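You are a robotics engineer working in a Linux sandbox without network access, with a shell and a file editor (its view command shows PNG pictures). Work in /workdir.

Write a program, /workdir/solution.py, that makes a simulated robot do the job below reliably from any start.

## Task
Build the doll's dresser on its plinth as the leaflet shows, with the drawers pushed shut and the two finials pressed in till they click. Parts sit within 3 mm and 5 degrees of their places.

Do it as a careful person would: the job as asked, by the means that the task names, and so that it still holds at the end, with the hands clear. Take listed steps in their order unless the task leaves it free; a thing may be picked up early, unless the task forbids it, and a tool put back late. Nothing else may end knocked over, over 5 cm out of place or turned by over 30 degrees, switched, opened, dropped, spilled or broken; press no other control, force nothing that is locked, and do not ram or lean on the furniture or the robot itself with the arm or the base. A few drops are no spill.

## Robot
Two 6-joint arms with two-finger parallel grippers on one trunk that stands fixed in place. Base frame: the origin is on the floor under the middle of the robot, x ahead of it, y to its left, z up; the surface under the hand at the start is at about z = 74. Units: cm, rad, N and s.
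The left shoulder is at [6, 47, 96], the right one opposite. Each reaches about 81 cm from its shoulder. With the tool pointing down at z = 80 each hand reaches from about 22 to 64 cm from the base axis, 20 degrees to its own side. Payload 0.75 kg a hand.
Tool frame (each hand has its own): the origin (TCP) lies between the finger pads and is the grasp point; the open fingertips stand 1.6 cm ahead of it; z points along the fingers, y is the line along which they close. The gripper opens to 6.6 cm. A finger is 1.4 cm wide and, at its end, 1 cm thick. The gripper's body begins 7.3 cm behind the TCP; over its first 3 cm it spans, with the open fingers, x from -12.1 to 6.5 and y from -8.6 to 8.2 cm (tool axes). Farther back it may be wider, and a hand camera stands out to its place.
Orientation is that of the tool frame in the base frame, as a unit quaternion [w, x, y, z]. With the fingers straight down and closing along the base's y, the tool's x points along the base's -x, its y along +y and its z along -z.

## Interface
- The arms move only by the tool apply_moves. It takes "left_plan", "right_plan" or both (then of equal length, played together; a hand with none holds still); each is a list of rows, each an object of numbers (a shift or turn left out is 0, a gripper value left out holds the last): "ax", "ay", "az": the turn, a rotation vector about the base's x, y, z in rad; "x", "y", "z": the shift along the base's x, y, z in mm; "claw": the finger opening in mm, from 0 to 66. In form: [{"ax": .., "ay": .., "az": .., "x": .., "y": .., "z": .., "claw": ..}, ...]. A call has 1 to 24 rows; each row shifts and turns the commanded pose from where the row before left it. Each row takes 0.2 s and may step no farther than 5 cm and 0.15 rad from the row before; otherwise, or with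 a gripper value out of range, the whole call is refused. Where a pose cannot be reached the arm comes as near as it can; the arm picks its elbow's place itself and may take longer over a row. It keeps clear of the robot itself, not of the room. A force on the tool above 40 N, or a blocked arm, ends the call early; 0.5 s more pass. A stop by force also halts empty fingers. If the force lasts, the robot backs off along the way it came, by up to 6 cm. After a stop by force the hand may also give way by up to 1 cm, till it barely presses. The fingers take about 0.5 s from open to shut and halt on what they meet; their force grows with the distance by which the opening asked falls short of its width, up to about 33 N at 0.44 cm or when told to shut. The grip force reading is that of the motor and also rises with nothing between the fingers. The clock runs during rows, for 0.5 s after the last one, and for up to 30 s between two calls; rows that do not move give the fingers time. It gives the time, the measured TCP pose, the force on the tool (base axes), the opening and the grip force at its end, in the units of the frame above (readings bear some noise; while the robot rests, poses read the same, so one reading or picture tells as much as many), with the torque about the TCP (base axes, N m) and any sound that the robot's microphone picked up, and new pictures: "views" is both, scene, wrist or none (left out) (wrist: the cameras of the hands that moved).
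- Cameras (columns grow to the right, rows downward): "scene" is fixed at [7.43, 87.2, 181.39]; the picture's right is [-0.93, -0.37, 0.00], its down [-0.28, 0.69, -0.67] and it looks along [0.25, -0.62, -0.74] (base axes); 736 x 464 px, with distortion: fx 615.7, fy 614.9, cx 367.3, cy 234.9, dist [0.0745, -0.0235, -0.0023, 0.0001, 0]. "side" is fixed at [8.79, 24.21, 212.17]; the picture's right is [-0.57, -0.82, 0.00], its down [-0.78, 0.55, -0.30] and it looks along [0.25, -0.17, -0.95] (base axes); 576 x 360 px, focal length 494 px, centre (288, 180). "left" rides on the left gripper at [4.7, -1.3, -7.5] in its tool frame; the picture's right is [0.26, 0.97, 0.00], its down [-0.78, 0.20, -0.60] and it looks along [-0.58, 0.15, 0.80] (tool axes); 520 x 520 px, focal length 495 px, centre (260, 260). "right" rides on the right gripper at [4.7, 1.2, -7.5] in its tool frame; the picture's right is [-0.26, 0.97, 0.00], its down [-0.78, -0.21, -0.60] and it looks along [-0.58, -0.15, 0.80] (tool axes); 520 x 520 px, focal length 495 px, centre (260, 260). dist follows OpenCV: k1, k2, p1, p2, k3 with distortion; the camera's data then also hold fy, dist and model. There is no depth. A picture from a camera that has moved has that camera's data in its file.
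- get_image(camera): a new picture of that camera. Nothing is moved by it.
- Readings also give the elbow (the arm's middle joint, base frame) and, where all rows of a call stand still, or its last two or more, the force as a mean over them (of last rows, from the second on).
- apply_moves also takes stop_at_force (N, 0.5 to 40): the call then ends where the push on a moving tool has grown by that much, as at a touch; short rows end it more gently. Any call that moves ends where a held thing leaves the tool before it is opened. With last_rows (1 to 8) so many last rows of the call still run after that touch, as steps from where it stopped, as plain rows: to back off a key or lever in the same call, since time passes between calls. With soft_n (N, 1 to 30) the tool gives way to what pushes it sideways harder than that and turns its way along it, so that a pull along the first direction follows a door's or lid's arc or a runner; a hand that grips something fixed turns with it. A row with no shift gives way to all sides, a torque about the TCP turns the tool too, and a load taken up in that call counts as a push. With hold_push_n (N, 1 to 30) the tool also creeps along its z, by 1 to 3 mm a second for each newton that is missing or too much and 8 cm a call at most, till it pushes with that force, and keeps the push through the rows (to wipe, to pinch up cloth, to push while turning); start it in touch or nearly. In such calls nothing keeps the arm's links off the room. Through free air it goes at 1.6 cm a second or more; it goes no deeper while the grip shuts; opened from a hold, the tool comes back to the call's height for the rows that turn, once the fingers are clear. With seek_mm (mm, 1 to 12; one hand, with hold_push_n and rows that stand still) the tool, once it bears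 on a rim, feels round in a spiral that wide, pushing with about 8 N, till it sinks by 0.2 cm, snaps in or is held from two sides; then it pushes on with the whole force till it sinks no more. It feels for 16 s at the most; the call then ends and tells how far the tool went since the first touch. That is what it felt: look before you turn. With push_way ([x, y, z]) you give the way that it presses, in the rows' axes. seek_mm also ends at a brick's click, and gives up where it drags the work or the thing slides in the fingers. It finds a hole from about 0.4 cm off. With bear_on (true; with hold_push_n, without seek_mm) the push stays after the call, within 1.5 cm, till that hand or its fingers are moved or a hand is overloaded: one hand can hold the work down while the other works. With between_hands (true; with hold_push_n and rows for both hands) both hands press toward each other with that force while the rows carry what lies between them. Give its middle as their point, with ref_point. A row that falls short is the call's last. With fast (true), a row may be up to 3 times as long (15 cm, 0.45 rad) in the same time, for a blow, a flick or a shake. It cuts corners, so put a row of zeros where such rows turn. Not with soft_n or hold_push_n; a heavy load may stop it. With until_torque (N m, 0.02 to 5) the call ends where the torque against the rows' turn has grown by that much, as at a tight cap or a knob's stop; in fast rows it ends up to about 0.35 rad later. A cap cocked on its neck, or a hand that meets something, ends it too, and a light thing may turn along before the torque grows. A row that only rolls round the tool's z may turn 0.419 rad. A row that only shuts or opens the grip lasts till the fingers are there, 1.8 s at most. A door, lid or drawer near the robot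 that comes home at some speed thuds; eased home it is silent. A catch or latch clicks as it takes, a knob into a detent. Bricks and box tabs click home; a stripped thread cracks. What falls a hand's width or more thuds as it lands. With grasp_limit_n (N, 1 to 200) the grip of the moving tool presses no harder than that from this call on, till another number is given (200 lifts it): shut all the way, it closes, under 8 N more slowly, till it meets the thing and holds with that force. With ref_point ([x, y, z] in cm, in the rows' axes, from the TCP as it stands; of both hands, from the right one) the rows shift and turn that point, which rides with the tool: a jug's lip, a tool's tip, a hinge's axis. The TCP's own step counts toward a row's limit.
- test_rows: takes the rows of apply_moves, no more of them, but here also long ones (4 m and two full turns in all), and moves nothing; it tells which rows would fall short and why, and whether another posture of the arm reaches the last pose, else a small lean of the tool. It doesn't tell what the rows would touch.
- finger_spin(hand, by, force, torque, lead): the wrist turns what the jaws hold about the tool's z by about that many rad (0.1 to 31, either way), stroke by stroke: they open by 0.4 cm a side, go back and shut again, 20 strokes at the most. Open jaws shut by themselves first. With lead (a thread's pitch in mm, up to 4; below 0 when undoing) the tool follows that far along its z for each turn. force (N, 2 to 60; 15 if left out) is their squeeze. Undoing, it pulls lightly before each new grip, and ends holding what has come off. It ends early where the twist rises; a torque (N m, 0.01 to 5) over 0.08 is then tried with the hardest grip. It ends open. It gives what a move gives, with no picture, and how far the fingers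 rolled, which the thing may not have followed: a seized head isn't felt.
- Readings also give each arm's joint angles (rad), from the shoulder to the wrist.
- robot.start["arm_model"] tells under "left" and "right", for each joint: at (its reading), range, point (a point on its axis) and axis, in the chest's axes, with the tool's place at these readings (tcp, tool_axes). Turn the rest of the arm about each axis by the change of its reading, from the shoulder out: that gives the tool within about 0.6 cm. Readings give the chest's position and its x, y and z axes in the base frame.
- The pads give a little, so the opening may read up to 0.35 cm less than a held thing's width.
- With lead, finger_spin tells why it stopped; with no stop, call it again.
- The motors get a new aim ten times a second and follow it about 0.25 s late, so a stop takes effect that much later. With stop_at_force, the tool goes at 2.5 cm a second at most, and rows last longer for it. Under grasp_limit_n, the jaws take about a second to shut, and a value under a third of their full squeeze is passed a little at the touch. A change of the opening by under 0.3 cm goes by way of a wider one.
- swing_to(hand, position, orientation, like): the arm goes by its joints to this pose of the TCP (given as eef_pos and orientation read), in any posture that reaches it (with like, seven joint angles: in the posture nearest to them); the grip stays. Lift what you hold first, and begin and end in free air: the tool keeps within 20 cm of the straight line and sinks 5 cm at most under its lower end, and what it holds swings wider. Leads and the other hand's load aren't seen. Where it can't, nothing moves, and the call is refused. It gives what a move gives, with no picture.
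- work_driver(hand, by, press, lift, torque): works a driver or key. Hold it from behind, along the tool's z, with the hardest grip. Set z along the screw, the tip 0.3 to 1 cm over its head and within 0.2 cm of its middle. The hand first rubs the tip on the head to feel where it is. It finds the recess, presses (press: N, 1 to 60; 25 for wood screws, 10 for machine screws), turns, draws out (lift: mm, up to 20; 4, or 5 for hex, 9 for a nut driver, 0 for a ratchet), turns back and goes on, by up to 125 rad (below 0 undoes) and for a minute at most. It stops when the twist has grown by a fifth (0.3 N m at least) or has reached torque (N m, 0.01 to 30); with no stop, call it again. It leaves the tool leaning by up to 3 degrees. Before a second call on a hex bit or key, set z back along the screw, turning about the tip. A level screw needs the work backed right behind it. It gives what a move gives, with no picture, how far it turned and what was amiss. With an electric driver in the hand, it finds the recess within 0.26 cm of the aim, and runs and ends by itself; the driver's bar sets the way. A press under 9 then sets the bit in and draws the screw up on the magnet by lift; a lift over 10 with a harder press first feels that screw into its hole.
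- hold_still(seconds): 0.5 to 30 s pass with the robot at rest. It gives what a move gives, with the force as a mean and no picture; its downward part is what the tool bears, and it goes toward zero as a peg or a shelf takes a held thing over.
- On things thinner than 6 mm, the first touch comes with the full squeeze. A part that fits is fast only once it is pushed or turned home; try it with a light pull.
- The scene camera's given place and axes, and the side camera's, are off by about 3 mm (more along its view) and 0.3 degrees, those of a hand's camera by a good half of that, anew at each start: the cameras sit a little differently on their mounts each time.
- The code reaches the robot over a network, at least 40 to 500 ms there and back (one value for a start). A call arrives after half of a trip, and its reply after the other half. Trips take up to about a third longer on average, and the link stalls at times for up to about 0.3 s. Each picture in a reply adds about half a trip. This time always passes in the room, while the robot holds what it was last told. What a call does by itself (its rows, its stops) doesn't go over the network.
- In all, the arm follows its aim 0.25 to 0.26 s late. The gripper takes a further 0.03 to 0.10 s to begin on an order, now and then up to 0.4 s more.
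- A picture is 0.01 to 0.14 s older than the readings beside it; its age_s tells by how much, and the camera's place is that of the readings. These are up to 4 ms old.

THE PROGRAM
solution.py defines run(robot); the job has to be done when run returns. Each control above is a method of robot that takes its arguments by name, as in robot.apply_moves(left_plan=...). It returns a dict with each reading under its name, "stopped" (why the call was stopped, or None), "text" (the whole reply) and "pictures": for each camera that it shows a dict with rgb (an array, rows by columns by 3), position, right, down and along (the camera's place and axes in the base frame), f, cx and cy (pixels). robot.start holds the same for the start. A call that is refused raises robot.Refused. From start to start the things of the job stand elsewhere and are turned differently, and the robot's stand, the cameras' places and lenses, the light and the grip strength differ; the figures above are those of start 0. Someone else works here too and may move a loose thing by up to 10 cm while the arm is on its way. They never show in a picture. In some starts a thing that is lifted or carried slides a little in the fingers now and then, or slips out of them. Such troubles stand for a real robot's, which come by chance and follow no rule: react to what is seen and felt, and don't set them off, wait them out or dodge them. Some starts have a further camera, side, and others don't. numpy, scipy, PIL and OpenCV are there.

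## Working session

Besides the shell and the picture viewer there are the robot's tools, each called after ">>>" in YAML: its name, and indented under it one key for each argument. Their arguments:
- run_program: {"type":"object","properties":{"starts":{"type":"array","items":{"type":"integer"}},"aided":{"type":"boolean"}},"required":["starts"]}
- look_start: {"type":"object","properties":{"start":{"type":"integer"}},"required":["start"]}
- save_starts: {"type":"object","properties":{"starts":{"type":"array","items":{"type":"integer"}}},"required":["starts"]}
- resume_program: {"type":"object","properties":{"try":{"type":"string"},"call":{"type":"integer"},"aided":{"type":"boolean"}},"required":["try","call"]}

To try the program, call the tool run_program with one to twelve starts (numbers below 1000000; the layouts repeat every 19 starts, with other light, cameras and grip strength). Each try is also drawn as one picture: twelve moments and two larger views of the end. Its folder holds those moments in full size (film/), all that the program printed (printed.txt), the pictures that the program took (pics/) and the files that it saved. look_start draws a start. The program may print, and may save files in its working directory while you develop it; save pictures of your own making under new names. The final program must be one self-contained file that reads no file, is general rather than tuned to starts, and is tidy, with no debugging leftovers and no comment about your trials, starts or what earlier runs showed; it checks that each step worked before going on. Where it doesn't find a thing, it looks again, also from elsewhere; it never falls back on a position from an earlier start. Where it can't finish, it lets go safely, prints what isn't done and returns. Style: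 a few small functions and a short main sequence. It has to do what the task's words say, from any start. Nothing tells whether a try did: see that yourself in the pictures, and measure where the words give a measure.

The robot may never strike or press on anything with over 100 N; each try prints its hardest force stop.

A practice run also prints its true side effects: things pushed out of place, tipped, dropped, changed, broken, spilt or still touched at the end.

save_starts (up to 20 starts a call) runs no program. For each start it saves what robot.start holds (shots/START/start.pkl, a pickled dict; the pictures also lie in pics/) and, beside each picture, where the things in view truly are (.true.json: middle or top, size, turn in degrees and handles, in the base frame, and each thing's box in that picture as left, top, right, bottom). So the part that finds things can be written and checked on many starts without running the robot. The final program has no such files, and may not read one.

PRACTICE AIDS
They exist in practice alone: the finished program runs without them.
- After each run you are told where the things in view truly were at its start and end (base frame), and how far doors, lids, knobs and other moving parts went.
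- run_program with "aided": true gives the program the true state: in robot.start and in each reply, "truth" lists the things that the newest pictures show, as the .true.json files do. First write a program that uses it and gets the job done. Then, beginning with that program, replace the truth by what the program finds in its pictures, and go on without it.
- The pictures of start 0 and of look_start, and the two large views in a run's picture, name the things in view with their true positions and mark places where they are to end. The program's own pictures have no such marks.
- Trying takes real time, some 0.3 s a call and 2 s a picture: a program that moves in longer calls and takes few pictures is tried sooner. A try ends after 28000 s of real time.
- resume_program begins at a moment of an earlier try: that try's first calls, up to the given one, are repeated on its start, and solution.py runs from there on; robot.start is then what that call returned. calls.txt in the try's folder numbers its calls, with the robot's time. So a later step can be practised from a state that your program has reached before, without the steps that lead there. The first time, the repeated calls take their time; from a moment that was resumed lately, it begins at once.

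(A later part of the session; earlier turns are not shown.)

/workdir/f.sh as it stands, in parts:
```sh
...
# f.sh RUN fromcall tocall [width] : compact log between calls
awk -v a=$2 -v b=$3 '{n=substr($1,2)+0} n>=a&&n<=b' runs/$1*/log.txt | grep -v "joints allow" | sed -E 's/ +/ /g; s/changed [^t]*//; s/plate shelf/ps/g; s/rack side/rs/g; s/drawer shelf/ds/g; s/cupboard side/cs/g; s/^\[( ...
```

View /workdir/tmp/a.png

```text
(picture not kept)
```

```bash
cd /workdir; cat src/e_vision.py
```

```text
# ---------------------------------------------------------------- seeing

Drawing = collections.namedtuple("Drawing", "near face colours normals patches owners hidden")
Edges = collections.namedtuple("Edges", "owner point normal tints contrast clarity width worth slack")
Fit = collections.namedtuple("Fit", "doubts edges_in_view edges_found")
HUE_FIRST = np.eye(3) - .6 / 3


def camera_pose(picture):
    axes = Rotation.from_matrix(np.array([picture[k] for k in ("right", "down", "along")]).T)
    return pose(picture["position"], axes.as_matrix())


class View:
    """A picture without distortion, and the camera (a Thing) that took it."""

    def __init__(self, picture, camera):
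        self.rgb, self.camera, self.f = picture["rgb"], camera, picture["f"]
        self.centre = np.array([picture["cx"], picture["cy"]]) - .5
        if "dist" in picture:
            lens = [np.array([(self.f, 0, self.centre[0]), (0, fy, self.centre[1]), (0, 0, 1)])
                    for fy in (picture["fy"], self.f)]
            self.rgb = cv2.undistort(self.rgb, lens[0], np.array(picture["dist"]), None, lens[1])
        self.size = np.array(self.rgb.shape[1::-1])

    def halved(self):
        rgb = cv2.resize(self.rgb, None, fx=.5, fy=.5, interpolation=cv2.INTER_AREA)
        return View(dict(rgb=rgb, f=self.f / 2, **dict(zip(("cx", "cy"), (self.centre + .5) / 2))), self.camera)

    def pixels(self, local):
        return local[..., :2] / local[..., 2:] * self.f + self.centre

    def project(self, points):
        return self.pixels(place(inv(self.camera.where), points))

    def on_plane(self, pixel, height):
        """Where the ray through a pixel meets a level plane."""
        C = self.camera.where
        ray = C[:3, :3] @ np.append((pixel - self.centre) / self.f, 1)
        return C[:3, 3] + ray * (height - C[2, 3]) / ray[2]


def before_lens(corners, nearest=1.5):
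    if corners[:, 2].min() > nearest:
        return corners
    kept = []
    for a, b in zip(corners, np.roll(corners, -1, 0)):
        kept += [a] if a[2] > nearest else []
        kept += [a + (b - a) * (nearest - a[2]) / (b[2] - a[2])] if (a[2] > nearest) != (b[2] > nearest) else []
    return np.reshape(kept, (-1, 3))


def draw(view, things):
    """Which face each pixel should show (0: none), its inverse depth, and where the robot is in the way."""
    near, face = np.zeros(view.size[::-1], np.float32), np.zeros(view.size[::-1], np.int32)
    u, v = [((np.arange(n) - c) / view.f).astype(np.float32) for n, c in zip(view.size, view.centre)]
    colours, facing, patches, owners = [np.full((1, 3), np.nan)], [np.zeros((1, 3))], [[0]], [-1]
    for index, thing in enumerate(things):
        shape, M = thing.shape, inv(view.camera.where) @ thing.where
        normals, first = shape.normals @ M[:3, :3].T, len(owners)
        offsets = (normals * place(M, shape.anchors)).sum(1)
        colours.append(shape.colours * (.6 + .4 * shape.normals @ thing.where[2, :3]).clip(.35)[:, None])
        facing.append(normals)
        patches.append(first + shape.patches)
        owners += [index] * len(normals)
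        corners = place(M, shape.starts)
        if (corners[:, :2] > corners[:, 2:] * (u[-1], v[-1])).all(0).any() or \
                (corners[:, :2] < corners[:, 2:] * (u[0], v[0])).all(0).any():
            continue
        for i in np.flatnonzero(offsets < -1e-6):
            rings = [view.pixels(r) for r in (before_lens(place(M, r)) for r in shape.rings[i]) if len(r) > 2]
            if not rings:
                continue
            (x0, y0), (x1, y1) = np.clip([rings[0].min(0), rings[0].max(0) + 2], 0, view.size).astype(int)
            if x1 > x0 and y1 > y0:
                outline = [np.round((r - (x0, y0)) * 16).astype(np.int32) for r in rings]
                inside = cv2.fillPoly(np.zeros((y1 - y0, x1 - x0), np.uint8), outline, 1, shift=4)
                a, b, c = (normals[i] / offsets[i]).astype(np.float32)
                plane = a * u[x0:x1] + (b * v[y0:y1, None] + c)
                front = (inside > 0) & (plane > near[y0:y1, x0:x1])
                near[y0:y1, x0:x1][front], face[y0:y1, x0:x1][front] = plane[front], first + i
    owners = np.array(owners)
    robot = np.array([is_robot(thing) for thing in things] + [False])[owners][face]
    hidden = cv2.dilate(robot.astype(np.uint8), np.ones((11, 11))) > 0
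    return Drawing(near, face, np.vstack(colours), np.vstack(facing), np.concatenate(patches), owners, hidden)


def is_robot(thing):
    return thing.holder is not None and thing.doubt is None


def tint(rgb):
    """Colour without brightness, as two numbers."""
    r, g, b = np.moveaxis(np.log(np.float32(rgb) + 12), -1, 0)
    return np.stack([r - g, (r + g) / 2 - b], -1)


def edge_samples(view, shape, M):
    """Points along the edges of a shape that stands at M before the camera, about 5 pixels apart,
    with the number of the edge that each lies on."""
    ends = [view.pixels(np.maximum(place(M, end), (-np.inf, -np.inf, 5))) for end in (shape.starts, shape.ends)]
    counts = np.clip(norm(ends[1] - ends[0], axis=1) / 5 + .6, 0, 150).astype(int)
    edge = np.repeat(np.arange(len(counts)), counts)
    share = (np.arange(len(edge)) - np.repeat(np.cumsum(counts) - counts, counts) + .5) / counts[edge]
    return shape.starts[edge] + share[:, None] * (shape.ends - shape.starts)[edge], edge


def visible_edges(view, things):
    """Points on the things' edges that the view should show, with the colours on their two sides.
    Inside corners are left out, as shadows blur them."""
    drawing, found = draw(view, things), []
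    patch = drawing.patches[drawing.face]
    for index, thing in enumerate(things):
        if is_robot(thing) or thing.name == "table":
            continue
        shape, M = thing.shape, inv(view.camera.where) @ thing.where
        points, edge = edge_samples(view, shape, M)
        local = place(M, points)
        at = view.pixels(np.maximum(local, (-np.inf, -np.inf, 1)))
        keep = (local[:, 2] > 2) & (at > 5).all(1) & (at < view.size - 6).all(1)
        points, edge, local, at = points[keep], edge[keep], local[keep], at[keep]
        along = unit(shape.ends - shape.starts)[edge] @ M[:3, :3].T
        normal = unit(view.pixels(local + .01 * along) - at)[:, ::-1] * (-1, 1)
        far_in, inner, outer, far_out = [tuple(np.round(at + d * normal).astype(int).T[::-1])
                                         for d in (-2.5, -1.5, 1.5, 2.7)]
        own, beyond = shape.face_of[edge] + np.argmax(drawing.owners == index), drawing.face[outer]
        keep = (patch[inner] == drawing.patches[own]) & (patch[inner] == patch[far_in]) & ~drawing.hidden[inner]
        keep &= (patch[outer] != patch[inner]) & (patch[outer] == patch[far_out])
        keep &= ((drawing.normals[own] * local).sum(1) < 0) & (drawing.near[outer] * (local[:, 2] - .25) < 1)
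        parallel = (drawing.normals[own] * drawing.normals[beyond]).sum(1) > .8
        keep &= ~parallel | (drawing.near[outer] * (local[:, 2] + .4) < 1) \
            | (norm(unit(drawing.colours[own]) - unit(drawing.colours[beyond]), axis=1) > .03)
        rays = np.c_[(np.transpose(far_out[::-1]) - view.centre) / view.f, np.ones(len(own))]
        proud = ((rays - drawing.near[far_out][:, None] * local) * drawing.normals[own]).sum(1)
        keep &= proud < 1e-5 + .1 * parallel * drawing.near[far_out]
        faces = np.c_[drawing.face[far_in], beyond]
        found.append([a[keep] for a in (np.full(len(edge), index), points, at, normal, faces, local[:, 2])])
    owner, points, at, normals, faces, depths = map(np.concatenate, zip(*found))
    across = at[:, None, None] + np.multiply.outer((-1, 1), np.arange(3, 20))[..., None] * normals[:, None, None]
    across = np.clip(np.round(across).astype(int), 0, view.size - 1)
    widths = 3 + np.cumprod(patch[across[..., 1], across[..., 0]] == drawing.patches[faces, None], 2).sum(2).min(1)
    rays = unit(np.c_[(at - view.centre) / view.f, np.ones(len(at))])
    glancing = (drawing.normals[faces] * rays[:, None]).sum(2, keepdims=True) > -.15
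    sides = np.where(glancing, np.nan, drawing.colours[faces])
    cast = (tint(view.rgb[::4, ::4]) - tint(drawing.colours)[drawing.face[::4, ::4]])[~drawing.hidden[::4, ::4]]
    tints = tint(sides) + np.nanmedian(np.vstack([cast, (0, 0)]), axis=0).clip(-.15, .15)
    contrast = np.nan_to_num(np.log((sides[:, 1] + 12) / (sides[:, 0] + 12))) @ HUE_FIRST
    hued = norm(tints[:, 0] - tints[:, 1], axis=1) > .2
    clarity = np.where(hued, 1, np.clip(2 * norm(contrast, axis=1), .12, .6))
    worth = np.where(hued, 1, np.where(drawing.owners[faces[:, 1]] == owner, .8 * clarity, .7))
    slack = 1.1 + .02 * view.f / depths
    return Edges(owner, points, normals, tints, contrast, clarity, np.where(hued, np.inf, widths), worth, slack)


def edge_points(things, edges):
    poses = np.array([thing.where for thing in things])[edges.owner]
    return (poses[:, :3, :3] @ edges.point[..., None])[..., 0] + poses[:, :3, 3]


def match(view, things, edges, radius):
    """For each edge point the best fitting edge of the picture within radius pixels, and its strength."""
    if not len(edges.owner):
        return np.zeros((0, 2)), np.zeros(0)
    at, steps = view.project(edge_points(things, edges)), np.arange(-radius - 2.5, radius + 2.51, .5)
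    grid = np.float32(at[:, None] + steps[:, None] * edges.normal[:, None])
    smooth = cv2.GaussianBlur(np.float32(view.rgb), (0, 0), max(.7, radius / 10))
    colours = cv2.remap(smooth, grid, None, cv2.INTER_LINEAR, borderMode=cv2.BORDER_REPLICATE)
    change = (colours[:, 2:] - colours[:, :-2])[:, 3:-3]
    likeness = (unit(change / (colours[:, 4:-4] + 12) @ HUE_FIRST) * unit(edges.contrast)[:, None]).sum(2)
    tints, lit, clarity = tint(colours), np.clip((colours.mean(2) - 15) / 30, 0, 1), edges.clarity[:, None]
    likeness += (likeness > 0) * (1 - likeness) * .6 * (1 - np.minimum(lit[:, :-8], lit[:, 8:]))
    strength = norm(change, axis=2) * (clarity * np.maximum(likeness, 0) ** 2 + .3 * (1 - clarity))
    leeway = .07 + .2 * np.square(edges.tints).sum(2)
    off_colour = sum(lit[side] * np.nan_to_num(np.square(tints[side] - edges.tints[:, [k]]).sum(2) / leeway[:, [k]])
                     for k, side in enumerate((np.s_[:, :-10], np.s_[:, 10:])))
    before, here, after, offsets = strength[:, :-2], strength[:, 1:-1], strength[:, 2:], steps[5:-5]
    trust = np.maximum(np.exp(-off_colour), .1) * np.clip((here - 2) / 20, 0, 1.5)
    merit = ((here >= before) & (here > after)) * trust * np.exp(-(offsets / radius) ** 2)
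    best = np.arange(len(at)), merit.argmax(1)
    between = .25 * (before - after)[best] / np.minimum((before + after - 2 * here)[best], -1e-6)
    offset = offsets[best[1]] + np.clip(between, -.5, .5)
    return at + offset[:, None] * edges.normal, (merit[best] > 0) * (edges.width >= radius) * np.minimum(trust[best], 1)


def misses_and_slopes(view, things, edges, targets, free):
    """How far in pixels each edge point lies off its match, and how that changes with each free number."""
    points, C = edge_points(things, edges), view.camera.where
    local = place(inv(C), points)
    miss = ((targets - view.pixels(local)) * edges.normal).sum(1)
    slope = np.c_[edges.normal, -(edges.normal * local[:, :2]).sum(1) / local[:, 2]] * view.f / local[:, 2:] @ C[:3, :3].T
    columns = []
    for body in free:
        carries = np.array([body in (thing, thing.holder) for thing in things], float)[edges.owner]
        carries -= body in (view.camera, view.camera.holder)
        columns.append(carries[:, None] * np.c_[slope, np.cross(points - body.where[:3, 3], slope)] @ body.twists())
    return miss, np.hstack(columns)


def fit(views, things, free, rounds=((14, 9), (6, 4), (3,)), together=0):
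    """Moves the free arms, cameras and things, within their doubts and along a step that they may take together,
    till their edges lie on the pictures'. Gives the doubts that remain and counts the edges that took part."""
    prior = inv(block_diag(*[body.doubt for body in free]) + np.outer(together, together))
    cuts = np.cumsum([len(body.doubt) for body in free])
    for radii in rounds:
        outlines = [visible_edges(view, things) for view in views]
        for radius in radii:
            matches = [match(view, things, edges, radius) for view, edges in zip(views, outlines)]
            for _ in range(3):
                weight, pull = prior.copy(), -prior @ np.concatenate([body.from_home() for body in free])
                tally = np.zeros((2, len(things)))
                for view, edges, (targets, strength) in zip(views, outlines, matches):
                    miss, slopes = misses_and_slopes(view, things, edges, targets, free)
                    weighted = slopes.T * (strength / (1 + (miss / (radius / 5)) ** 2) / max(2, radius / 3) ** 2)
                    weight, pull = weight + weighted @ slopes, pull + weighted @ miss
                    hits, worth = (abs(miss) < edges.slack) & (strength > .05), edges.worth * slopes.any(1)
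                    tally += [np.bincount(edges.owner, worth * counted, len(things)) for counted in (1, hits)]
                for body, step in zip(free, np.split(np.linalg.solve(weight, pull), cuts)):
                    body.nudge(step)
    for thing, counts in zip(things, tally.T):
        if thing in free:
            thing.edges_in_view, thing.edges_found = counts
    doubts, spans = inv(weight), np.split(np.arange(len(weight)), cuts[:-1])
    return Fit([doubts[np.ix_(span, span)] for span in spans], *tally.sum(1))


def rough_aim(view, things, body):
    """The step of body, which carries the camera, that best lays a blurred drawing on the picture."""
    def detail(rgb):
        small = np.log(cv2.resize(rgb.astype(np.float32), None, fx=.5, fy=.5, interpolation=cv2.INTER_AREA) + 20)
        return cv2.GaussianBlur(small, (0, 0), .8) - cv2.GaussianBlur(small, (0, 0), 4)

    half, C = view.halved(), view.camera.where
    drawing = draw(half, things)
    riding = np.array([thing.holder is body for thing in things] + [False])[drawing.owners][drawing.face]
    usable = cv2.erode(np.uint8(~(drawing.hidden | riding))[::2, ::2], np.ones((5, 5)))[..., None]
    expected = detail(np.nan_to_num(drawing.colours, nan=150)[drawing.face]) * usable
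    actual = cv2.copyMakeBorder(detail(half.rgb) * usable, *[20] * 4, cv2.BORDER_CONSTANT)
    twists, ahead = body.twists(), C[:3, 3] + 30 * C[:3, 2] - body.where[:3, 3]
    slide = C[:3, :2].T @ (twists[:3] + np.cross(twists[3:].T, ahead).T) * -view.f / 4 / 30
    slopes = np.vstack([slide, np.degrees(C[:3, 2] @ twists[3:])])
    doubt = slopes @ body.doubt @ slopes.T + np.eye(3) * .3
    rolls = np.linspace(-2.4, 2.4, 9) * np.sqrt(doubt[2, 2])
    changes = np.array([(x, y, roll) for roll in rolls for y in range(-20, 21) for x in range(-20, 21)])
    rolled = [cv2.warpAffine(expected, cv2.getRotationMatrix2D(tuple(half.centre / 2), roll, 1), expected.shape[1::-1])
              for roll in rolls]
    merit = np.ravel([cv2.matchTemplate(actual, drawn, cv2.TM_CCORR) for drawn in rolled])
    merit *= np.exp(-(changes @ inv(doubt) * changes).sum(1) / 80)
    return body.doubt @ slopes.T @ inv(doubt) @ changes[merit.argmax()]
```

```bash
cd /workdir; for d in runs/01[0-9]_start* runs/022_start*; do [ -f $d/log.txt ] && grep -h "PRINT.*\(left the tool\|slipped\|shifted\|not to be seen in\)\|=== STEP" $d/log.txt | grep -B1 PRINT | grep -v "^--" | sed 's/PRINT Trying again://; s/stopped: stopped in row//; s/; the commanded.*//; s/=== //' | tr '\n' ' ' | sed "s|^|$(basename $d) |; s/$/\n/" | cut -c1-420; done
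```

```text
010_start0 [6 14s] STEP 0 cupboard side [18 44s] PRINT cupboard side: the cupboard side has shifted in the fingers 
012_start19 [305 628s] STEP 7 red drawer [329 695s]  the red drawer is not to be seen in the left hand. 
012_start21 [362 760s] STEP 10 rack side [376 804s]  the rack side is not to be seen in the left hand. [414 914s]  the rack side is not to be seen in the left hand. [439 993s]  the rack side has shifted in the fingers. 
012_start24 [218 405s] STEP 6 red drawer [229 442s]  the left arm  7 (left hand): the held thing left the tool 
012_start25 [76 150s] STEP 3 drawer shelf [105 219s]  the drawer shelf is not to be seen in the left hand. [108 242s]  the left arm  5 (left hand): the held thing left the tool 
012_start28 [502 1022s] STEP 13 plate shelf [516 1067s]  the plate shelf is not to be seen in the left hand. [606 1203s] STEP 14 cornice [619 1243s]  the cornice is not to be seen in the right hand. [683 1391s] STEP 15 finial [727 1527s]  the finial is not to be seen in the right hand. [739 1559s]  the finial has shifted in the fingers. 
012_start34 [152 318s] STEP 4 worktop [256 644s]  the left arm  17 (left hand): the held thing left the tool 
012_start35 [111 231s] STEP 1 cupboard side [130 277s]  the cupboard side is not to be seen in the left hand. [425 822s] STEP 7 red drawer [435 852s]  the red drawer is not to be seen in the left hand. 
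019_start38 [256 634s] STEP 7 red drawer [269 673s]  the red drawer has shifted in the fingers. [449 1128s] STEP 12 plate shelf [570 1513s]  the plate shelf is not to be seen in the right hand. [580 1549s]  the plate shelf has shifted in the fingers. [587 1572s]  the plate shelf is not to be seen in the right hand. 
019_start39 [424 1055s] STEP 12 plate shelf [451 1133s]  the plate shelf has shifted in the fingers. 
019_start40 [219 468s] STEP 6 red drawer [232 514s]  the red drawer has shifted in the fingers. [605 1406s] STEP 15 finial [623 1460s]  the finial has shifted in the fingers. 
019_start41 [310 807s] STEP 8 blue drawer [338 898s]  the blue drawer is not to be seen in the left hand. [692 1879s] STEP 16 finial [702 1934s]  the finial is not to be seen in the right hand. [752 2154s]  the finial is not to be seen in the right hand. 
019_start42 [418 1049s] STEP 12 plate shelf [445 1132s]  the plate shelf has shifted in the fingers. [452 1148s]  the plate shelf is not to be seen in the left hand. [459 1172s]  the plate shelf is not to be seen in the left hand. [466 1197s]  the plate shelf is not to be seen in the left hand. 
019_start53 [383 987s] STEP 9 blue drawer [413 1078s]  the blue drawer has shifted in the fingers. [774 2119s] STEP 15 finial [845 2380s]  the finial is not to be seen in the right hand. [854 2415s]  the finial is not to be seen in the right hand. [896 2526s] STEP 13 plate shelf [899 2539s]  the finial is not to be seen in the right hand. 
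019_start55 [74 154s] STEP 3 drawer shelf [99 220s]  the drawer shelf is not to be seen in the right hand. [107 240s]  the drawer shelf is not to be seen in the right hand. [467 1060s] STEP 12 plate shelf [493 1130s]  the plate shelf is not to be seen in the left hand. [522 1226s]  the plate shelf has shifted in the fingers. [570 1339s]  the plate shelf is not to be seen in the left hand. 
019_start56 [1 0s] STEP 0 cupboard side [20 59s]  the cupboard side has shifted in the fingers. [566 1290s] STEP 12 plate shelf [649 1519s]  the plate shelf is not to be seen in the right hand. 
022_start57 [196 470s] STEP 5 back panel [208 502s]  the back panel has shifted in the fingers. 
022_start60 [323 809s] STEP 8 blue drawer [354 914s]  the blue drawer has slipped out of the fingers. 
022_start63 [210 570s] STEP 5 back panel [228 625s]  the left arm  8 (left hand): the held thing left the tool [303 819s] STEP 6 red drawer [331 920s]  the red drawer has shifted in the fingers. 
022_start72 [590 1578s] STEP 13 plate shelf [598 1608s]  the left arm  11 (left hand): the held thing left the tool 
022_start73 [92 194s] STEP 3 drawer shelf [100 220s]  the right arm  12 (right hand): the held thing left the tool 
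```

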